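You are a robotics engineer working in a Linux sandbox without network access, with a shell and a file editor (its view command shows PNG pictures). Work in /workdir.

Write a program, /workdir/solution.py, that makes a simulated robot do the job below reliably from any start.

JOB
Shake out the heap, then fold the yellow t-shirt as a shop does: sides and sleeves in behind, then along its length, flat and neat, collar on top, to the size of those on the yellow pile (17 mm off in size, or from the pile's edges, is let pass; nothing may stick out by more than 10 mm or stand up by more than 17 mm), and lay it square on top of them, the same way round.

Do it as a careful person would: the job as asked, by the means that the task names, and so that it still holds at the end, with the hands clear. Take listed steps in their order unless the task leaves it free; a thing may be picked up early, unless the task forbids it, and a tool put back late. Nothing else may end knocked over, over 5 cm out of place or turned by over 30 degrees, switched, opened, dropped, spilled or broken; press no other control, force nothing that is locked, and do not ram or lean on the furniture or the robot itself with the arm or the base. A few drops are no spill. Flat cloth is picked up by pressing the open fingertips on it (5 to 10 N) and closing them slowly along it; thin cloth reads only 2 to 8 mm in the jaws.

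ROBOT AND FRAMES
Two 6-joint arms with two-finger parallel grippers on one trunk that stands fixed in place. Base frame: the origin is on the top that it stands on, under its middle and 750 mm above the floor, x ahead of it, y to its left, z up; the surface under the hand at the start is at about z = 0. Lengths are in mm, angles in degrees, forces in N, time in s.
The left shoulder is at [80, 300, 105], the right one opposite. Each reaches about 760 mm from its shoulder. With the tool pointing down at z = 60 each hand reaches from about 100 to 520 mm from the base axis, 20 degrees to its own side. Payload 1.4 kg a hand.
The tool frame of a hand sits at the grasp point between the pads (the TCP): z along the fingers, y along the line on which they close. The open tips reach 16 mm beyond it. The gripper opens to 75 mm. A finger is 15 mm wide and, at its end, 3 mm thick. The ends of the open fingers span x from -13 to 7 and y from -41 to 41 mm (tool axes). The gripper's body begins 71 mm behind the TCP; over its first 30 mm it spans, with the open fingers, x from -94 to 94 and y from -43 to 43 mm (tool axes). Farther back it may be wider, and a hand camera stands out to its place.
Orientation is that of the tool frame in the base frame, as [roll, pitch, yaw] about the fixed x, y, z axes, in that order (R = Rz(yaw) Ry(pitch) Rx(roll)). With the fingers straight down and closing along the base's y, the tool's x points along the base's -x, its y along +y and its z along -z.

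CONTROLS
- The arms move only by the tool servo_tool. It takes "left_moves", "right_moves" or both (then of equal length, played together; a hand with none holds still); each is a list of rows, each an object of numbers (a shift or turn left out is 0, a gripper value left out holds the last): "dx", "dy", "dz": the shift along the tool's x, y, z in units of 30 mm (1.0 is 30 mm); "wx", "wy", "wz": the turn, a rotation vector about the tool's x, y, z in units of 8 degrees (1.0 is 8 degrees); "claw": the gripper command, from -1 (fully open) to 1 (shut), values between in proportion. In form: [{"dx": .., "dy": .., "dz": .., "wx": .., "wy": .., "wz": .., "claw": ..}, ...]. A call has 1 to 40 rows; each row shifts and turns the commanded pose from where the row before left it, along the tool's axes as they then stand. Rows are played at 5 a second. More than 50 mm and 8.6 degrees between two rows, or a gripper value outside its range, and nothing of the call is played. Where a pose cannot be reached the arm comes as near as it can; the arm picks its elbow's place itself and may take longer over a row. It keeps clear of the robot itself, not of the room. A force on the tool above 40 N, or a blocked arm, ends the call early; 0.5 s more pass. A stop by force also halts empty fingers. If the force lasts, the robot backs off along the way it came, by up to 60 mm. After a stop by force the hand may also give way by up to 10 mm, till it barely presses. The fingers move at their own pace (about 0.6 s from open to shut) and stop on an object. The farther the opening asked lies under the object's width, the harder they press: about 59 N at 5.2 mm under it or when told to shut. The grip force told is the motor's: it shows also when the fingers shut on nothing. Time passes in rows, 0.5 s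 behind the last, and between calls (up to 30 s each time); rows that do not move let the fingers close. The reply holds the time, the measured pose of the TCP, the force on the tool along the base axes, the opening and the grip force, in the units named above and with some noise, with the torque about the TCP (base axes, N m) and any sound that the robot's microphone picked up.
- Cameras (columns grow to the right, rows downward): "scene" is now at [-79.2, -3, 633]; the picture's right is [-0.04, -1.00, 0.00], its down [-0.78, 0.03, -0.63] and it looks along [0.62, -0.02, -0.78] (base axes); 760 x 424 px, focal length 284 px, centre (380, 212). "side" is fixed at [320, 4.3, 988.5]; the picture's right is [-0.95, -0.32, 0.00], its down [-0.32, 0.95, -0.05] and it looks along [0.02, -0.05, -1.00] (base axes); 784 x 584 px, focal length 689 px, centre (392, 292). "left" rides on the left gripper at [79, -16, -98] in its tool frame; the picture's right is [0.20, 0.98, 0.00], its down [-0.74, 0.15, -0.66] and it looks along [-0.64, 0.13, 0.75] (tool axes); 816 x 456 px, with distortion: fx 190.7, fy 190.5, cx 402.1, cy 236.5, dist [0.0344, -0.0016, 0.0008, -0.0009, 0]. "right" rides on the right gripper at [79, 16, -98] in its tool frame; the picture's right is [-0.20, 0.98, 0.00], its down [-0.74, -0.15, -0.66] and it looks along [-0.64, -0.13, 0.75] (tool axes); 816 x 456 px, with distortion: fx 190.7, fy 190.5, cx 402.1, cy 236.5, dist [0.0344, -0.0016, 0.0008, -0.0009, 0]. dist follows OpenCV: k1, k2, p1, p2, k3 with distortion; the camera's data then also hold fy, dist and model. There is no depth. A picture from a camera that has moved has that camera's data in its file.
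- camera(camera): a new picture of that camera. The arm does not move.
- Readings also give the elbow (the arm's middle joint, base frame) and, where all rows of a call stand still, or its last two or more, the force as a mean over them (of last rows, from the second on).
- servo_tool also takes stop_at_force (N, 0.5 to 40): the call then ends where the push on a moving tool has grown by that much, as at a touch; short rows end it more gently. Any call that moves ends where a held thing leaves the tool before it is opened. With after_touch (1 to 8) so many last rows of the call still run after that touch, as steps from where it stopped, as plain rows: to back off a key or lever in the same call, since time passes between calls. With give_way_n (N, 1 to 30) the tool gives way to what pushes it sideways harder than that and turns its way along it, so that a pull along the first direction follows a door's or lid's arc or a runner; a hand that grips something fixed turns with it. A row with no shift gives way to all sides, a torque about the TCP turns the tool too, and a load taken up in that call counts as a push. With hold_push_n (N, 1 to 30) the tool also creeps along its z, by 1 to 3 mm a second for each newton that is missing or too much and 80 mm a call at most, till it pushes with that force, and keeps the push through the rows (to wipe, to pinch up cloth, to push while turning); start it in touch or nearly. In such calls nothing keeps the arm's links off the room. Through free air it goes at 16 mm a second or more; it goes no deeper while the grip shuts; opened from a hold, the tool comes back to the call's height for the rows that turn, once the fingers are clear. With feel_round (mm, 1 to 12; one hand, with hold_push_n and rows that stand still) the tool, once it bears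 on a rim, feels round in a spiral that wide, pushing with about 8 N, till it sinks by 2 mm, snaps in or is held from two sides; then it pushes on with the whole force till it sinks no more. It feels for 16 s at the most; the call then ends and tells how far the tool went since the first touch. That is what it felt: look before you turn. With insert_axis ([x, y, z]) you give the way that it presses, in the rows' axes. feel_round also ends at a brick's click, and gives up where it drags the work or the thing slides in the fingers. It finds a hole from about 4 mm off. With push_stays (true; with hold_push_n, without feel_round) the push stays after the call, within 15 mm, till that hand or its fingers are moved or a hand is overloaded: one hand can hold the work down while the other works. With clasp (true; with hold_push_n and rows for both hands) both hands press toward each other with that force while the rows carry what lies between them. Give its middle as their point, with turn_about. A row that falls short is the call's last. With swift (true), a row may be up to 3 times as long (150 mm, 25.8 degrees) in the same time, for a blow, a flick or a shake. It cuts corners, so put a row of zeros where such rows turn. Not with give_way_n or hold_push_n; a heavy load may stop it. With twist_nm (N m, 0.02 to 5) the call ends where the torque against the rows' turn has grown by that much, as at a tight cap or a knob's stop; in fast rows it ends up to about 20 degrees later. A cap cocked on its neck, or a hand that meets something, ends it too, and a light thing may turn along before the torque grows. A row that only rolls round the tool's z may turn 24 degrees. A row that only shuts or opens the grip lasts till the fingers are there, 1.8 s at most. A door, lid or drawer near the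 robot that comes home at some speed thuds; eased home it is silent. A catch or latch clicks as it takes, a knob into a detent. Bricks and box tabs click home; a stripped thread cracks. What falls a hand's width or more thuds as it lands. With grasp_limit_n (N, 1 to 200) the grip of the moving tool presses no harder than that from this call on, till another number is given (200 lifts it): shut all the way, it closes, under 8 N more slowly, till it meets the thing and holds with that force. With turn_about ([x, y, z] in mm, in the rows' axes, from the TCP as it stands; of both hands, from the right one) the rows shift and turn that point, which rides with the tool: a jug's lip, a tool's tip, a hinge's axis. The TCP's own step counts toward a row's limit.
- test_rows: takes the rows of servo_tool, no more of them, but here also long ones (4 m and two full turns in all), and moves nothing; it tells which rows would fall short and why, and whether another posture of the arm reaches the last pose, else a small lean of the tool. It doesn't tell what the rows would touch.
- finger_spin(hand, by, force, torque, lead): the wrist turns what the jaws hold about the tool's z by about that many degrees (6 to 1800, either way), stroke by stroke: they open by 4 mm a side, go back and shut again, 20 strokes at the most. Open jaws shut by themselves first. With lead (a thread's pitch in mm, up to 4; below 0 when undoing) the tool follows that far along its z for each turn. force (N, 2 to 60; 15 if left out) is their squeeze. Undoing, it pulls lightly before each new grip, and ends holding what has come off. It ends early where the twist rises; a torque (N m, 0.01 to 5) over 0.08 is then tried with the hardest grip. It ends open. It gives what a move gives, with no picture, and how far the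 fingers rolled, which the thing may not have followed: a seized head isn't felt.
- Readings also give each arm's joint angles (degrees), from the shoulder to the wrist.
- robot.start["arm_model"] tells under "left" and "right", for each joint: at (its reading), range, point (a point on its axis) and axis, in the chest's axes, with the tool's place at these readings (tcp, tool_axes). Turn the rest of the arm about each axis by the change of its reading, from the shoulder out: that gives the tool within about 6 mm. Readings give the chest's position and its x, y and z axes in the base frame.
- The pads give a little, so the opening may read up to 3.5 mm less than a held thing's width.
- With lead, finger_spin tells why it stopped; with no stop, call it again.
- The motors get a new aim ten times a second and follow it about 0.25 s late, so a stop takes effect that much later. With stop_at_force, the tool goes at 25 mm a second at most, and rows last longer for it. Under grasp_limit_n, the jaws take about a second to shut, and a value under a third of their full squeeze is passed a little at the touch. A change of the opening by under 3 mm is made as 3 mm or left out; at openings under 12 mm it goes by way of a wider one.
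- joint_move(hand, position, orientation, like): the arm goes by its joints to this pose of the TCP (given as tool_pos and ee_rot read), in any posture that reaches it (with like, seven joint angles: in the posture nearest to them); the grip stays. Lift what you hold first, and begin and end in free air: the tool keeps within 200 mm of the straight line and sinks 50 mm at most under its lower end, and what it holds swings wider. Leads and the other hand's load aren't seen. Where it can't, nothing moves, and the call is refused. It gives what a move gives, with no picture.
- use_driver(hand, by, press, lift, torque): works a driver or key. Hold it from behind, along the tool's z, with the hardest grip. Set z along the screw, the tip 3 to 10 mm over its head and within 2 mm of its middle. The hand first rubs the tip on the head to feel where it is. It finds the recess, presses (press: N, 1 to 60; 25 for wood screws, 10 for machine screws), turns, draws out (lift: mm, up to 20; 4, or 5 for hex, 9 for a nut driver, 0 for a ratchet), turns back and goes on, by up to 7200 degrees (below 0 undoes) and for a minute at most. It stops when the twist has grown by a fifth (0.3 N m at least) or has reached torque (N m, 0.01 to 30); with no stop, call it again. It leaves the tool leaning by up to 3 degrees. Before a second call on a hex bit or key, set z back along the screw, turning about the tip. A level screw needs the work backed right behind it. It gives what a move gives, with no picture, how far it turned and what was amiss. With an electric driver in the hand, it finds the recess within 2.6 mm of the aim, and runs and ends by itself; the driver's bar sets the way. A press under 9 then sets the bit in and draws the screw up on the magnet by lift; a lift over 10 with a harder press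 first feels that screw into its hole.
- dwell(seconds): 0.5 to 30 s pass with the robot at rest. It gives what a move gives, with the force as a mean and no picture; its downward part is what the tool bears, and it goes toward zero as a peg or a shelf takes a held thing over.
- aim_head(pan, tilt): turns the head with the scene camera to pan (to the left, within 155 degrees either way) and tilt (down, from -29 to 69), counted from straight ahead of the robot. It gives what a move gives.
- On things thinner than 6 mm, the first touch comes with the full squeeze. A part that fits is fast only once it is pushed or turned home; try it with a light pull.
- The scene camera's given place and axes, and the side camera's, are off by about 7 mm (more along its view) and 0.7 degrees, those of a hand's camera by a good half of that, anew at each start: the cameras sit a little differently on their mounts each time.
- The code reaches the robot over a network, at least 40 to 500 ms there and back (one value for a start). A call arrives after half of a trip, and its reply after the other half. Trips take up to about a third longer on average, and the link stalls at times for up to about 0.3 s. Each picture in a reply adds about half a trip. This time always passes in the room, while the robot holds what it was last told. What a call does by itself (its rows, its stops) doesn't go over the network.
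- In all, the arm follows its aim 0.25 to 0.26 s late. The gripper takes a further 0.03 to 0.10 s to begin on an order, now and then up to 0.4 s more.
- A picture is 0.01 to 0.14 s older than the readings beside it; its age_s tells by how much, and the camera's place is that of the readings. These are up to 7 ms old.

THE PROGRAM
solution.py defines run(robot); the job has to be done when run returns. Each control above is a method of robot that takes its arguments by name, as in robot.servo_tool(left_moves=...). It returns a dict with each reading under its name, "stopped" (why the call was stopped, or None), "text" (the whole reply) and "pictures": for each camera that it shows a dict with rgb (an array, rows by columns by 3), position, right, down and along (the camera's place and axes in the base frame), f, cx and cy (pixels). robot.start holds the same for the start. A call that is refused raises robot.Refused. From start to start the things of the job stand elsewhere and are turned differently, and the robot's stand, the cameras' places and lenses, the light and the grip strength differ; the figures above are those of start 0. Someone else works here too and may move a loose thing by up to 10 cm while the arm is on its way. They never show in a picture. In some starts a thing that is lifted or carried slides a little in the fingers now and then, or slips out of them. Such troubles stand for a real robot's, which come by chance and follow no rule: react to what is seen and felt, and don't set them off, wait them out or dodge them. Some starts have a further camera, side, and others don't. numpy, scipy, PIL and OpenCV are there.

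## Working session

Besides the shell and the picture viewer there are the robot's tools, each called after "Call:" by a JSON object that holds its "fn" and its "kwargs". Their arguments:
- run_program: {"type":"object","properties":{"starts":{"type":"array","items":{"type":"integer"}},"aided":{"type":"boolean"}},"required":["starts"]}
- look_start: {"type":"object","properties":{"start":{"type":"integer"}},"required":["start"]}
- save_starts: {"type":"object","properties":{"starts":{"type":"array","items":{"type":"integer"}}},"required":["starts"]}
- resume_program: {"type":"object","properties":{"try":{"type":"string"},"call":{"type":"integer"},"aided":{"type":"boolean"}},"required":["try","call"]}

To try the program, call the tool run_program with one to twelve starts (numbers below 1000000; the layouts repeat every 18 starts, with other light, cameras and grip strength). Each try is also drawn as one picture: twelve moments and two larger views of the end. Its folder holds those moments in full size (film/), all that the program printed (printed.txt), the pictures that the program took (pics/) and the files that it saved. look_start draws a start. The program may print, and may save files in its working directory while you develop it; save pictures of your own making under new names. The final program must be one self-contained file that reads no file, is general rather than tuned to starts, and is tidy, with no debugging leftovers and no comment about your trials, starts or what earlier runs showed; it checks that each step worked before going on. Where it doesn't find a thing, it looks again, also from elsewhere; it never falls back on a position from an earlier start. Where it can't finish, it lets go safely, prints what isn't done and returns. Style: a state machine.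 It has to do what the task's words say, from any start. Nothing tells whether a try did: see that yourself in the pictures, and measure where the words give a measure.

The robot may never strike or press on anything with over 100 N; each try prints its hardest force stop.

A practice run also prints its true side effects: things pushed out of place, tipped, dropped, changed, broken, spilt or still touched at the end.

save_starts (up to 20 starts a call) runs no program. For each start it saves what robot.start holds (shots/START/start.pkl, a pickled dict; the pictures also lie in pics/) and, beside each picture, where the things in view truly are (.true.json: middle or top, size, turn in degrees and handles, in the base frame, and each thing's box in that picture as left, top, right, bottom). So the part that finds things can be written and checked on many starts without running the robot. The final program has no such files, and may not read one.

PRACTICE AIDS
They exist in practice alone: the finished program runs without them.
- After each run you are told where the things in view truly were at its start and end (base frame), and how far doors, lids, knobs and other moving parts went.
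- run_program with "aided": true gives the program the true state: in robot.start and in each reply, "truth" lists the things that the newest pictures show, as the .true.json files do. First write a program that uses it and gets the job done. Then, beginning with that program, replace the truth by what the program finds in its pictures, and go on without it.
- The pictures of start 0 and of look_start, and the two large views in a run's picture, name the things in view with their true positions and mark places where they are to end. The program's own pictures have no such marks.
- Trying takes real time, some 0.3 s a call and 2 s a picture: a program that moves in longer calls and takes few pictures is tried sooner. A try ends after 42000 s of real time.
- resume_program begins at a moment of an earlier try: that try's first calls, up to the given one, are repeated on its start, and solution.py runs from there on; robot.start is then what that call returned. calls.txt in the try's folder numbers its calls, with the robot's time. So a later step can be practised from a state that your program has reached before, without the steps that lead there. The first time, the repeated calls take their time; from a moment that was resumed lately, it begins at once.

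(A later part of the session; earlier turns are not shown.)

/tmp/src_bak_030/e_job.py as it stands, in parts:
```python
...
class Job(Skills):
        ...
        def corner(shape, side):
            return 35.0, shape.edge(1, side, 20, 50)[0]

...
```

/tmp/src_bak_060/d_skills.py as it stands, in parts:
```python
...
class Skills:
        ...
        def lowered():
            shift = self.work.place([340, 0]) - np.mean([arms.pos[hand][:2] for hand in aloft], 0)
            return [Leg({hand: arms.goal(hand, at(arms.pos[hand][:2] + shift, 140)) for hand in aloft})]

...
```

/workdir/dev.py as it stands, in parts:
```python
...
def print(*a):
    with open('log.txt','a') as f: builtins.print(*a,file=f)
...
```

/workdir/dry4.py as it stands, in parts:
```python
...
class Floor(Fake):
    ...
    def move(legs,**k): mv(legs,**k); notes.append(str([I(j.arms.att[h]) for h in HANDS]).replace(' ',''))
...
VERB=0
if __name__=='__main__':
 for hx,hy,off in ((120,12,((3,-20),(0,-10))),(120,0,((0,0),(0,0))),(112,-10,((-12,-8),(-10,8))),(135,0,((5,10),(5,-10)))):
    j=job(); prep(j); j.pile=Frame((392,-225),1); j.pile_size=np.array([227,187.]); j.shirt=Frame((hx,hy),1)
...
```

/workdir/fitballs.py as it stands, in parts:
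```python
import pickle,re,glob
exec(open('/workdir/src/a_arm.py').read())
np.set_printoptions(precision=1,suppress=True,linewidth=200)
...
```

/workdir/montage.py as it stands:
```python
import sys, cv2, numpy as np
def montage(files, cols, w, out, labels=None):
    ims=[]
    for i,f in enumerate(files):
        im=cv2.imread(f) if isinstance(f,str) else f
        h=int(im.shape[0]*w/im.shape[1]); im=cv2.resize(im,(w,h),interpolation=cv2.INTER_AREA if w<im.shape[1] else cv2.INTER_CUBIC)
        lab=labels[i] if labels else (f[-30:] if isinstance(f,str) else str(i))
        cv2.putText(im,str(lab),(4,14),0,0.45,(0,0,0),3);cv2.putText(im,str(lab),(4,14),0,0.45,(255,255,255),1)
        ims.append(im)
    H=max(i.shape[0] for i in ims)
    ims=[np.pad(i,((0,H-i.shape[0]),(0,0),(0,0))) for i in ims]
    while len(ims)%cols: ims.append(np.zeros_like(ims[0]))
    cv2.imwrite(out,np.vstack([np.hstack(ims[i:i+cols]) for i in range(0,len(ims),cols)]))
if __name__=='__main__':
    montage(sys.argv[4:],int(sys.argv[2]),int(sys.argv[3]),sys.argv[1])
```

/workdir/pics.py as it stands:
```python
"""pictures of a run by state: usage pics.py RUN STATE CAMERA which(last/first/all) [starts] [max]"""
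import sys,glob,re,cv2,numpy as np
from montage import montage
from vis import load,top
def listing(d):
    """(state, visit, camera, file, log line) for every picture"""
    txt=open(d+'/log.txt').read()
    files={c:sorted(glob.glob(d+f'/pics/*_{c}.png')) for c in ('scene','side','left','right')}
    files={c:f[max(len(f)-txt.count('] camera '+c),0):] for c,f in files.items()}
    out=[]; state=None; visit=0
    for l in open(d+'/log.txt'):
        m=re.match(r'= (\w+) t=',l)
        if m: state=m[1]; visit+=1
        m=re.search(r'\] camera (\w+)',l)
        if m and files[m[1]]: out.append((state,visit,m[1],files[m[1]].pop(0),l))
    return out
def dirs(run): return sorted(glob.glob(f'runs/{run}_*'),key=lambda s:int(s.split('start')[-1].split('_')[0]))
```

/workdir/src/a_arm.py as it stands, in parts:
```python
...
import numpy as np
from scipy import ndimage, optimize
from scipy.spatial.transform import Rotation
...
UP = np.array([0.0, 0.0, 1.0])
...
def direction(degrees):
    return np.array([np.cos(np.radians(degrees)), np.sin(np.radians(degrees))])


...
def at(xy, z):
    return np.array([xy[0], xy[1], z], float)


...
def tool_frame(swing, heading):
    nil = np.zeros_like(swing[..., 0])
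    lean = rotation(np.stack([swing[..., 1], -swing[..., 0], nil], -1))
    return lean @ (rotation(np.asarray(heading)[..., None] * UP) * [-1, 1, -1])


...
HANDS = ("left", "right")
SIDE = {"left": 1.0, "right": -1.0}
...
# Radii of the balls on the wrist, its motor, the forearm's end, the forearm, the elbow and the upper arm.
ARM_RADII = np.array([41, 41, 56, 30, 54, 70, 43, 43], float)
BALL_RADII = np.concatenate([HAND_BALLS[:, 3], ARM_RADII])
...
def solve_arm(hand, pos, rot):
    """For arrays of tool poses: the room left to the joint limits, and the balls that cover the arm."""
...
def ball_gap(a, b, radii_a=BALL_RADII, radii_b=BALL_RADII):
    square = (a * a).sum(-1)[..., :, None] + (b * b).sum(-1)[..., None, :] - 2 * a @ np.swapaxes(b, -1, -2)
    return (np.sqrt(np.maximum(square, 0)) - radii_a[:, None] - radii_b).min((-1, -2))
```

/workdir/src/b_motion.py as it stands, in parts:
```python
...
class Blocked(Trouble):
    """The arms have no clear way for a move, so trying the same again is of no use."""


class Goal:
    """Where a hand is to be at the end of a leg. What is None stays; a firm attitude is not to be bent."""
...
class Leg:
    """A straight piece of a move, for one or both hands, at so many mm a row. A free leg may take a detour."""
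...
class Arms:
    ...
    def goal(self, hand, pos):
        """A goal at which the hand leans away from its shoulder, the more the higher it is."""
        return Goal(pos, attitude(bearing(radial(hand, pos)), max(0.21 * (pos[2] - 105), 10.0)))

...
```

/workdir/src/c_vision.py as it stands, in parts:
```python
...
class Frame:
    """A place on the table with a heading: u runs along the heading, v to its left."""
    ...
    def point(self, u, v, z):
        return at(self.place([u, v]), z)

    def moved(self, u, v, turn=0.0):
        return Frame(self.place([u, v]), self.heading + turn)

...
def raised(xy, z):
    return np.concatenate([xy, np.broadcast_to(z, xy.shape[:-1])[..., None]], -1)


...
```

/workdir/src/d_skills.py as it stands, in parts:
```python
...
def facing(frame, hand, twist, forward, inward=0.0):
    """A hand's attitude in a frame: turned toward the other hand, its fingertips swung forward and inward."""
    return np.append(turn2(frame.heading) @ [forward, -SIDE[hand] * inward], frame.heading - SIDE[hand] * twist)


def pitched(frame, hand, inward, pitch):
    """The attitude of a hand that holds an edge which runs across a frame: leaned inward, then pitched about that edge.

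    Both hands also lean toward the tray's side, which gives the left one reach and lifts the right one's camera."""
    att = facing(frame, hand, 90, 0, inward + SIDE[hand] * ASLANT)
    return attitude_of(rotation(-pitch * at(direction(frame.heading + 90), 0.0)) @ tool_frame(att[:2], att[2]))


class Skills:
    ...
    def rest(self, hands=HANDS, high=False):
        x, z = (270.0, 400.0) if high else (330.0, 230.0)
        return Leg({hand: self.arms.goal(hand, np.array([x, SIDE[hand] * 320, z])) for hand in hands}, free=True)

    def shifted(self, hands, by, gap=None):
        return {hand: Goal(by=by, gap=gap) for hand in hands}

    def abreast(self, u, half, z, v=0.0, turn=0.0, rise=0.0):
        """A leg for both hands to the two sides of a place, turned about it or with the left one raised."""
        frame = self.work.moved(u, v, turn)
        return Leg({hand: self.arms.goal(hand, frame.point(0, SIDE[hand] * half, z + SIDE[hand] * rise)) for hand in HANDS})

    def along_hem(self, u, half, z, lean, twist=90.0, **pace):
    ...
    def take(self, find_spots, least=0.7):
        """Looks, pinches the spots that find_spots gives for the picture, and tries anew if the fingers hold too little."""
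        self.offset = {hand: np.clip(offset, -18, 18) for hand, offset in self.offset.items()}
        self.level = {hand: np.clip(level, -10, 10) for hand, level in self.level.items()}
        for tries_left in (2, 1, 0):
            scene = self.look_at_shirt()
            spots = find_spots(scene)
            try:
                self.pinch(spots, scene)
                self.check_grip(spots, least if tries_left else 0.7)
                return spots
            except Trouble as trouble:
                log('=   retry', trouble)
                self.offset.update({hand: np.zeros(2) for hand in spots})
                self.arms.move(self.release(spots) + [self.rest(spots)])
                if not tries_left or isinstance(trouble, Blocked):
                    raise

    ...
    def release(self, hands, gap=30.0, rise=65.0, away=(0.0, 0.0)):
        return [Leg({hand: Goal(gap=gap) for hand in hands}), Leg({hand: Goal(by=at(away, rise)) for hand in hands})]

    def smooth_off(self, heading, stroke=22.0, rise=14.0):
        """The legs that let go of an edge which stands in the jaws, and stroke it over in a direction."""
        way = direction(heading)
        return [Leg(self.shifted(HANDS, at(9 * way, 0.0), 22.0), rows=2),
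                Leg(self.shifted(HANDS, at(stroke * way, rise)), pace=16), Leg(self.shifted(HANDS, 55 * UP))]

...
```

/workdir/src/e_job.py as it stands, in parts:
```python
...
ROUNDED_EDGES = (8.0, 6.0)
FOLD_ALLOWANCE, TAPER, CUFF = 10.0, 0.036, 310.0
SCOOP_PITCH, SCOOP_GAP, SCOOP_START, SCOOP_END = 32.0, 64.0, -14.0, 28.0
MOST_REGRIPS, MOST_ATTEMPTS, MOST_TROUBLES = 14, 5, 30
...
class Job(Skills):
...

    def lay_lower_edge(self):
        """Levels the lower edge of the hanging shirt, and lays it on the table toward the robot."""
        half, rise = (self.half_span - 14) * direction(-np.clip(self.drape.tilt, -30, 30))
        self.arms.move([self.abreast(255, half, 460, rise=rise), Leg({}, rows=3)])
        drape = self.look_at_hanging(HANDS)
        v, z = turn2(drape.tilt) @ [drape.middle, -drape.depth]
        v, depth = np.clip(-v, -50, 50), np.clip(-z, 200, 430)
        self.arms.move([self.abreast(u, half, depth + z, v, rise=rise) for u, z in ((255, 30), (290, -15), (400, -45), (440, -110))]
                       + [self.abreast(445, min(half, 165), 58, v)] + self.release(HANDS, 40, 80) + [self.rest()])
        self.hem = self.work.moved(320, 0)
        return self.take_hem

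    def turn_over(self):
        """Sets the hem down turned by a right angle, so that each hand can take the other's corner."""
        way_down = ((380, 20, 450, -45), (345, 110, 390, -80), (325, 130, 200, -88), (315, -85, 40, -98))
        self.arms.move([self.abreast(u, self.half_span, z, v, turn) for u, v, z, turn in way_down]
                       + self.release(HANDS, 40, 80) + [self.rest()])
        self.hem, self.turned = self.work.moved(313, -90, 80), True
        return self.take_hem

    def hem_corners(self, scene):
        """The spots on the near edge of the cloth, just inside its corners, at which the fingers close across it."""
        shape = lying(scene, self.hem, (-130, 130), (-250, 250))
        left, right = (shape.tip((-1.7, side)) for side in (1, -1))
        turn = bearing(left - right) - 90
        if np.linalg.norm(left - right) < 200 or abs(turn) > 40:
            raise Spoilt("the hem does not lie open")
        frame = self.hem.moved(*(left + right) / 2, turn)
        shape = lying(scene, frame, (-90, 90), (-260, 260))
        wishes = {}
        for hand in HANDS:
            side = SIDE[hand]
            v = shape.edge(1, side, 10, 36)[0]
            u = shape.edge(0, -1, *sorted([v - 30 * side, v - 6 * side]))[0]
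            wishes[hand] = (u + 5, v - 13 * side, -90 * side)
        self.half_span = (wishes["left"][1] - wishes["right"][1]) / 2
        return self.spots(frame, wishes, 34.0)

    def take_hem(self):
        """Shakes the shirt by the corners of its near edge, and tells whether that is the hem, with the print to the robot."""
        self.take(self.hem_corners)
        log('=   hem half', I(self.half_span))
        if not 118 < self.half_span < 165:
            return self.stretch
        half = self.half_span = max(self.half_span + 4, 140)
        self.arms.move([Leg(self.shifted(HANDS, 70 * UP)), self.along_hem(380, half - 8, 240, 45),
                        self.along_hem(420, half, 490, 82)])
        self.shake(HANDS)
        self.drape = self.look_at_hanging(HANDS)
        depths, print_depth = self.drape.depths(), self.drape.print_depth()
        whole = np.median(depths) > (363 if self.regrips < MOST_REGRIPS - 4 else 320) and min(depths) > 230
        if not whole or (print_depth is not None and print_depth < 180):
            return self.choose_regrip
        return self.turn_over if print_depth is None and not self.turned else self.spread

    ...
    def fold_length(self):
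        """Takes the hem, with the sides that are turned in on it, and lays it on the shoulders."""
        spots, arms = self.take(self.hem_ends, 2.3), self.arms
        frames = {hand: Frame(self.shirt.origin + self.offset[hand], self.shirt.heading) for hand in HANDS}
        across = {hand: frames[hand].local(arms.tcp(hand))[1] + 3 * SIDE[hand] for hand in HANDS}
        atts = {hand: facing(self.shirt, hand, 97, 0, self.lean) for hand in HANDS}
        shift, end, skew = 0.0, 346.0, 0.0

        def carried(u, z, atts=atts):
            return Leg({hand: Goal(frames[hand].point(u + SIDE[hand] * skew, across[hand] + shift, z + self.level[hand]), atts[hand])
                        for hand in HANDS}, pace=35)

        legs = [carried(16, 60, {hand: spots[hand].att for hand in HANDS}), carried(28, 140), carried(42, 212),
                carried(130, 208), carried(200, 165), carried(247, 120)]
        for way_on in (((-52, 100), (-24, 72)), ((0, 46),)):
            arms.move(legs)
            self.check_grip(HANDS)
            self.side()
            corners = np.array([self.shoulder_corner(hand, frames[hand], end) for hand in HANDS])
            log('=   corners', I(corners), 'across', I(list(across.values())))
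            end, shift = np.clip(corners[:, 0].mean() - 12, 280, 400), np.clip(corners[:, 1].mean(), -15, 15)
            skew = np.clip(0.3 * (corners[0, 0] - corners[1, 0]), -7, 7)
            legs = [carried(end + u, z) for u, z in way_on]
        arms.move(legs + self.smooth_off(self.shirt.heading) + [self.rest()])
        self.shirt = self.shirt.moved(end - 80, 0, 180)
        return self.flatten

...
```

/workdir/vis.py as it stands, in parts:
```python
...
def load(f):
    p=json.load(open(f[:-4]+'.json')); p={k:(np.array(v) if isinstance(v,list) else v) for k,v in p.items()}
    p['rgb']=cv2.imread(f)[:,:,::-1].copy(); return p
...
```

```bash
cd /workdir && cat > held.py <<'E'
import re,sys,glob,numpy as np
sys.path.insert(0,'/workdir')
from pics import dirs
for run in sys.argv[1:]:
  for d in dirs(run):
    txt=open(d+'/log.txt').read(); B=re.split(r'\n(?== \w+ t=)',txt); o=[]
    for i,b in enumerate(B):
        st=b.split()[1]
        if st in('lay_lower_edge','untwist','spread','grab_heap'): o.append(st[:3].upper()); continue
        if st not in('stretch','hang') or 'hang area' not in b: continue
        ls=b.split('\n'); k=[j for j,l in enumerate(ls) if 'hang area' in l][0]
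        c=np.array(eval(re.search(r'(\[\[.*\]\]) n',ls[k-1])[1])); n=eval(re.search(r' n(\[.*?\])',ls[k-1])[1]); c=np.vstack([c,n])
        mv=[l for l in ls[:k] if '| ' in l][-1]; s=''
        for h in 'lr':
            m=re.search(r'\| %s\d+ (\[.*?\])'%h,mv)
            if m:
                D=np.linalg.norm(c-eval(m[1]),axis=1); s+='ABcdN'[D.argmin()]+(str(int(D.min())) if D.min()>45 else '')
            else: s+='-'
        if st=='stretch':
            m=re.search(r'half (\d+)',ls[k]); s+=f'({m[1]},low {"ABcdN"[c[:,2].argmin()]})'
        o.append(s)
    print(d[-3:],' '.join(o))
E
python held.py 061 055
```

```text
156 GRA N- -A cA(241,low d) cd(214,low B) LAY N46A(240,low d) N54d109(121,low B) UNT N49- N48A(220,low d) d48A(140,low c)
157 GRA N- -d cd(199,low B) LAY SPR GRA d94- -B d59B(220,low c) dc(174,low A) LAY
159 GRA N- -B N- NA(220,low B) dA(179,low c) dA(162,low c) dc(238,low B) LAY GRA B52-
160 GRA N- -d B140d(200,low A) B145A(140,low d) N60A(222,low d) N65B(180,low A) UNT N47- N60A(238,low d) d49A(172,low c) cA(242,low d) cd(221,low A) LAY SPR SPR SPR GRA
161 GRA N48- -d c- cA(258,low d) cd(222,low A) LAY cA(257,low d) cd(212,low A) LAY LAY GRA
162 GRA N47- -A cA(202,low d) cd(142,low B) LAY GRA N- -c Ac(231,low d) dc(237,low B) LAY GRA
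163 GRA N- -A cA(238,low d) cd(198,low B) LAY SPR GRA
164 GRA N46- -A cA(221,low d) cd(192,low B) LAY SPR GRA
165 GRA N- -A73 cA77(237,low d) cd(234,low A) LAY N46A(239,low d) N70d(159,low B) B107d(237,low A) B106N52(139,low d)
166 GRA N- -A N67A(222,low B) N81B60(199,low A) N72A109(213,low d) dA115(198,low c) dB(220,low N) dA86(172,low B) UNT d- dB(240,low c)
167 GRA N- -d c51d(183,low A) c57A(180,low d) c55d(194,low A) LAY SPR
168 GRA N- -d cd(221,low B) LAY BN(222,low A) AN52(197,low c) Ac(239,low d) dc(222,low A) LAY Ac(260,low d) dc(221,low A) LAY
144 GRA N- -d cd(234,low A) LAY SPR
145 GRA N- -d cd(218,low B) LAY SPR
146 GRA N50- -A c61A(222,low d) c58d(183,low B) LAY SPR
147 GRA N- -B NB(182,low d) dB(219,low c) dc(210,low A) LAY SPR
148 GRA N46- -B A- -B dB(219,low c) LAY LAY GRA c66- -d cd(223,low A) LAY SPR
149 GRA N- -A cA(199,low d) cd(220,low A) LAY SPR
150 GRA N- -A NA(221,low c) Nc66(114,low d) UNT N- N53B(221,low c) N49A(219,low c) cA(243,low d) cd(233,low B) LAY SPR
151 GRA N- -d c55d(201,low B) LAY c115d(182,low N) UNT -d B47d(180,low c) cd(219,low B) LAY SPR
152 GRA N- -d c114d(180,low B) LAY SPR
153 GRA N57- -A cA(222,low d) cd(192,low B) LAY SPR
154 GRA N- -A63 N59A58(200,low d) N79d108(142,low B) N72A133(199,low d) dA127(197,low c) dB53(220,low c) dc47(221,low A) LAY SPR
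155 GRA N72- -A64 cA61(220,low d) cd(203,low A) LAY SPR
```

```bash
cd /workdir && cat > /tmp/m.py <<'E'
import sys; sys.path.insert(0,'/workdir')
from pics import *
A=listing('runs/061_start163'); f=lambda st,c:[e[3] for e in A if e[0]==st and e[2]==c]
for p in (f('sight_pile','right')[0],f('check_stack','right')[0],f('check_stack','side')[0]):
    v=load(p); print(p,v['position'],v['along'],v.get('age_s'))
ims=[cv2.imread(f('sight_pile','right')[0]),cv2.imread(f('check_stack','right')[0]),cv2.imread(f('check_stack','side')[0])[150:380,380:700],cv2.imread(f('clear_pile','scene')[0])[100:330,380:700]]
montage(ims,2,816,'v/a.png',['bare','stacked','side','scene'])
E
python /tmp/m.py
```

```text
runs/061_start163/pics/165_right.png [ 397.2 -233.9  389.7] [ 0.3228 -0.4434 -0.8362] 0.091
runs/061_start163/pics/188_right.png [ 396.2 -233.   391.4] [ 0.3238 -0.4457 -0.8345] 0.081
runs/061_start163/pics/186_side.png [-15.9 -60.4 959.2] [ 0.3257  0.0404 -0.9446] 0.088
```

View /workdir/v/a.png

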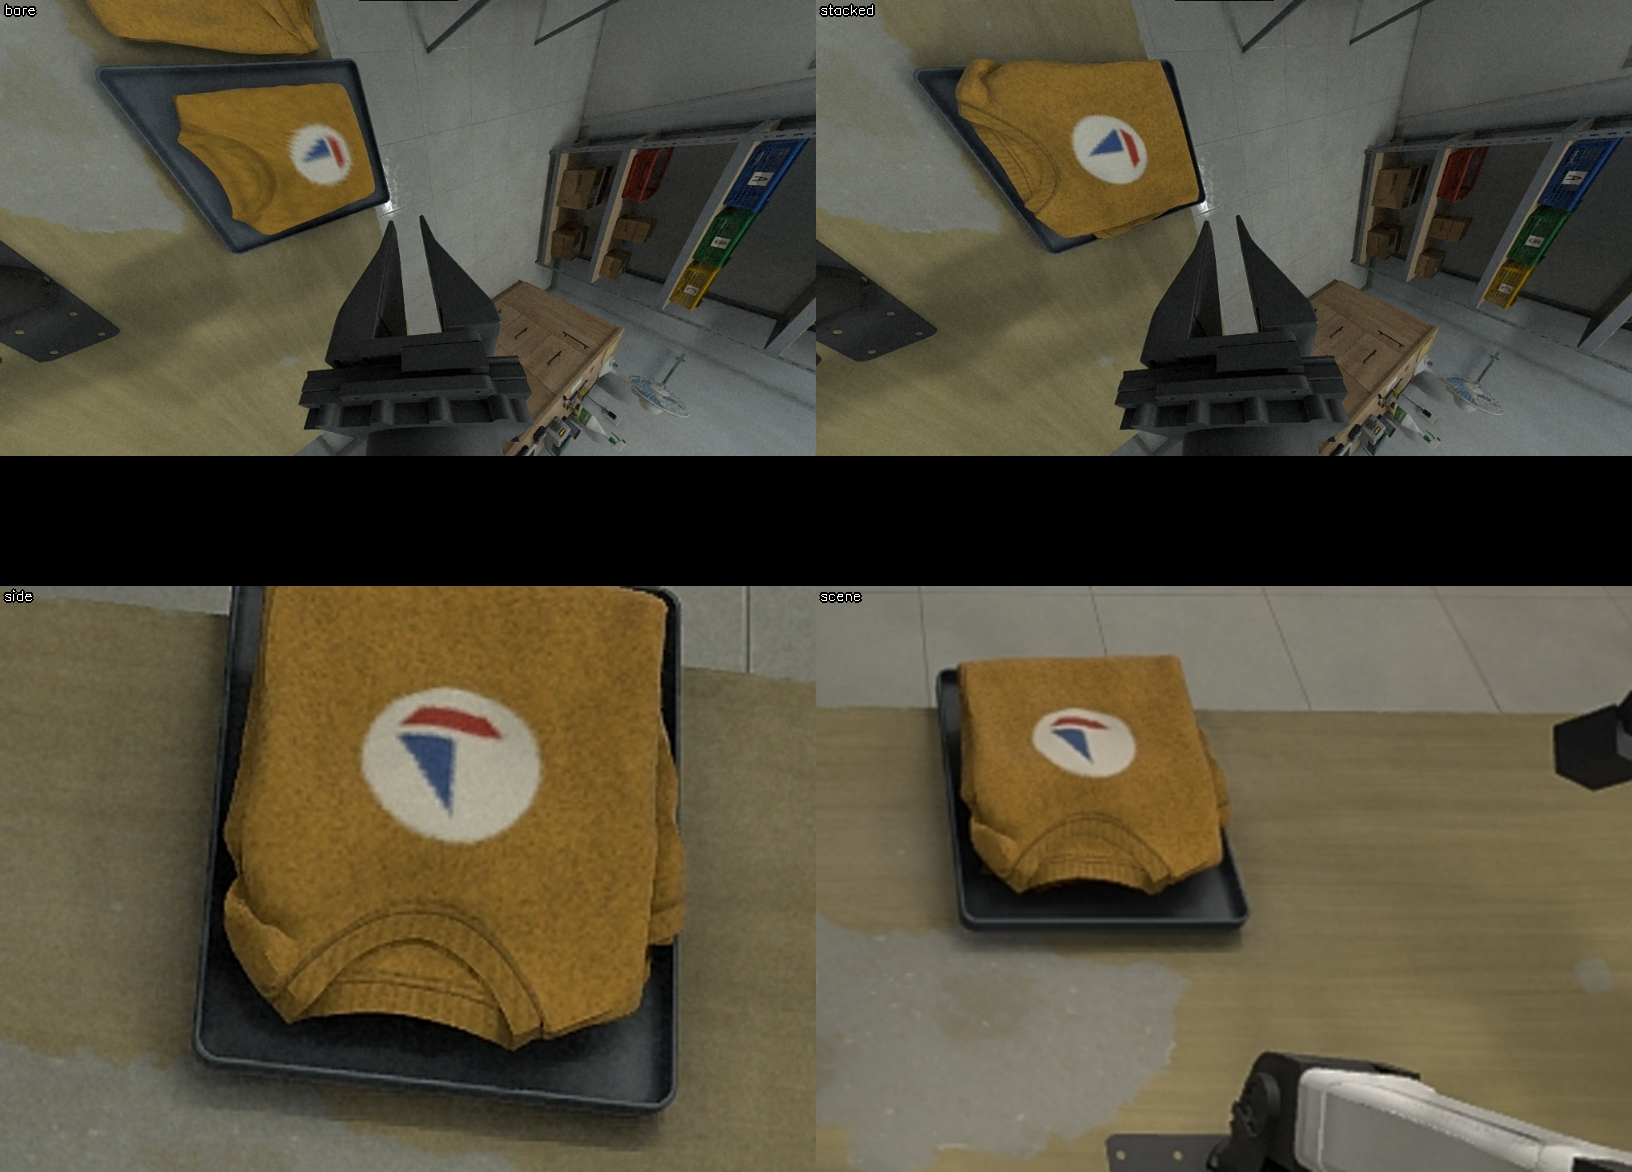

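```bash
cd /workdir && cat > /tmp/ed.py <<'E'
import re
def sub(f,a,b,n=1):
    s=open(f).read(); assert s.count(a)>=1,(f,a); 
    if n==1: assert s.count(a)==1,(f,a,s.count(a))
    open(f,'w').write(s.replace(a,b))
def between(f,a,b,new):
    s=open(f).read(); i=s.index(a); k=s.index(b,i+1); open(f,'w').write(s[:i]+new+s[k:])
A,B,C,D,E_=('src/a_arm.py','src/b_motion.py','src/c_vision.py','src/d_skills.py','src/e_job.py')
E
cat > /tmp/e1.py <<'E'
exec(open('/tmp/ed.py').read())
sub(A,'from scipy import ndimage, optimize','from scipy import ndimage')
sub(A,'[41, 41, 56, 30, 54, 70, 43, 43]','[41, 41, 56, 30, 54, 80, 43, 43]')
sub(B,'"""The arms have no clear way for a move, so trying the same again is of no use."""','"""The arms have no clear way for a move."""')
between(E_,'    def lay_lower_edge','    def hem_corners','''    def lay_lower_edge(self):
        """Levels the lower edge of the hanging shirt and trails it onto the table, so that it points to the robot."""
        drape = self.drape
        half, rise = (self.half_span - 14) * direction(-np.clip(drape.tilt, -30, 30))
        v, depth = np.clip(-drape.middle, -50, 50), min(0.8 * drape.depth + 82, 420)
        way_down = [self.abreast(u, half, depth + z, v, rise)
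                    for u, z in ((232, 75), (232, 28), (332, -18), (450, -55), (455, -125))]
        self.arms.move(way_down[:2] + [Leg({}, rows=3)] + way_down[2:] + [self.abreast(445, min(half, 165), 58, v)]
                       + self.release(HANDS, 40, 80) + [self.rest()])
        self.hem = self.work.moved(320, 0)
        return self.take_hem

    def turn_over(self):
        """Sets the hem down and swings it round, so far that each hand can take the other's corner."""
        def holding(u, v, z, turn):
            frame = self.work.moved(u, v, turn)
            return Leg({hand: Goal(frame.point(0, SIDE[hand] * 138, z), facing(frame, hand, 80 - 25 * SIDE[hand], 0))
                        for hand in HANDS})

        way_down = ((370, 110, 450, -30), (285, 200, 420, -55), (300, 120, 190, -55), (320, 25, 28, -55))
        swing = [Leg({"left": Goal(self.work.point(u, v, 28), facing(self.work, "left", twist, 0))})
                 for u, v, twist in ((470, -30, 130), (452, -165, 150))]
        self.arms.move([holding(*step) for step in way_down] + self.smooth_off(self.work.heading - 75, ["right"])
                       + [self.rest(["right"])])
        self.arms.move(swing + self.smooth_off(self.work.heading - 110, ["left"]) + [self.rest()])
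        self.hem, self.turned = self.work.moved(330, -110, 66), True
        return self.take_hem

''')
sub(D,'''    def abreast(self, u, half, z, v=0.0, turn=0.0, rise=0.0):
        """A leg for both hands to the two sides of a place, turned about it or with the left one raised."""
        frame = self.work.moved(u, v, turn)
        return Leg({hand: self.arms.goal(hand, frame.point(0, SIDE[hand] * half, z + SIDE[hand] * rise)) for hand in HANDS})
''','''    def abreast(self, u, half, z, v=0.0, rise=0.0):
        """A leg for both hands to the two sides of a place, the left one raised by as much as the right is lowered."""
        return Leg({hand: self.arms.goal(hand, self.work.point(u, v + SIDE[hand] * half, z + SIDE[hand] * rise))
                    for hand in HANDS})
''')
between(D,'    def smooth_off','    def pat','''    def smooth_off(self, heading, hands=HANDS):
        """The legs that let go of an edge which stands in the jaws, and stroke it over in a direction."""
        way = direction(heading)
        return [Leg(self.shifted(hands, at(9 * way, 0.0), 22.0), rows=2),
                Leg(self.shifted(hands, at(22 * way, 14.0)), pace=16), Leg(self.shifted(hands, 55 * UP))]

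''')
sub(E_,'np.median(depths) > (363 if self.regrips < MOST_REGRIPS - 4 else 320)','np.median(depths) > (350 if self.regrips < MOST_REGRIPS - 4 else 320)')
sub(D,'''                self.offset.update({hand: np.zeros(2) for hand in spots})
                self.arms.move(self.release(spots) + [self.rest(spots)])
                if not tries_left or isinstance(trouble, Blocked):
''','''                if not isinstance(trouble, Blocked):
                    self.offset.update({hand: np.zeros(2) for hand in spots})
                self.arms.move(self.release(spots) + [self.rest(spots)])
                if not tries_left:
''')
sub(E_,'10.0, 0.036, 310.0','10.0, 0.052, 310.0')
sub(E_,'corners[:, 0].mean() - 12, 280, 400)','corners[:, 0].mean() + 3, 280, 400)')
sub(E_,'shift, end, skew = 0.0, 346.0, 0.0','shift, end, skew = 0.0, 355.0, 0.0')
E
python /tmp/e1.py
cat > /tmp/k1.py <<'E'
exec(open('/workdir/dry4.py').read().split("if __name__=='__main__':\n for")[0])
import builtins
fr=Frame((290,0),0)
for asl in (10,6):
 ASLANT=asl
 for half in (55,62,70):
  o=[]
  for lean in (22,26,30,34):
    g=[]
    for (u,y,z,p) in ((290,0,20,32),(305,0,275,45),(275,-225,275,58),(465,-225,82,12)):
      B={};sl=[]
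      for h in HANDS:
        att=pitched(fr,h,lean,p); s,B[h]=solve_arm(h,np.array([u,y+half*SIDE[h],z]),tool_frame(att[:2],att[2])); sl.append(s)
      g.append((round(ball_gap(B['left'],B['right'])),round(min(sl))))
    o.append(f'{lean}:{g}'.replace(' ',''))
  print(asl,half,*o)
E
python /tmp/k1.py
```

```text
10 55 22:[(-13,27),(-6,27),(-4,30),(-4,-12)] 26:[(-3,24),(-3,31),(-3,33),(-3,-5)] 30:[(4,21),(4,35),(4,30),(4,1)] 34:[(15,19),(15,39),(15,24),(15,7)]
10 62 22:[(0,26),(0,27),(0,32),(0,-9)] 26:[(7,23),(7,31),(7,32),(7,-3)] 30:[(17,20),(17,35),(17,27),(17,3)] 34:[(29,18),(29,38),(29,21),(29,9)]
10 70 22:[(11,25),(11,27),(11,33),(11,-7)] 26:[(21,22),(21,31),(21,29),(21,0)] 30:[(32,19),(32,35),(32,23),(32,6)] 34:[(44,17),(44,38),(44,16),(44,12)]
6 55 22:[(-14,30),(-12,31),(-12,23),(-12,-18)] 26:[(-9,27),(-9,35),(-9,30),(-9,-12)] 30:[(1,24),(1,39),(1,24),(1,-5)] 34:[(13,21),(13,42),(13,18),(13,1)]
6 62 22:[(-7,29),(-7,31),(-7,25),(-7,-15)] 26:[(3,26),(3,35),(3,27),(3,-9)] 30:[(14,23),(14,38),(14,21),(14,-3)] 34:[(27,20),(27,42),(27,14),(27,3)]
6 70 22:[(6,27),(6,31),(6,28),(6,-13)] 26:[(18,25),(18,35),(18,23),(18,-7)] 30:[(30,22),(30,38),(30,16),(30,0)] 34:[(43,19),(43,42),(43,8),(43,6)]
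```

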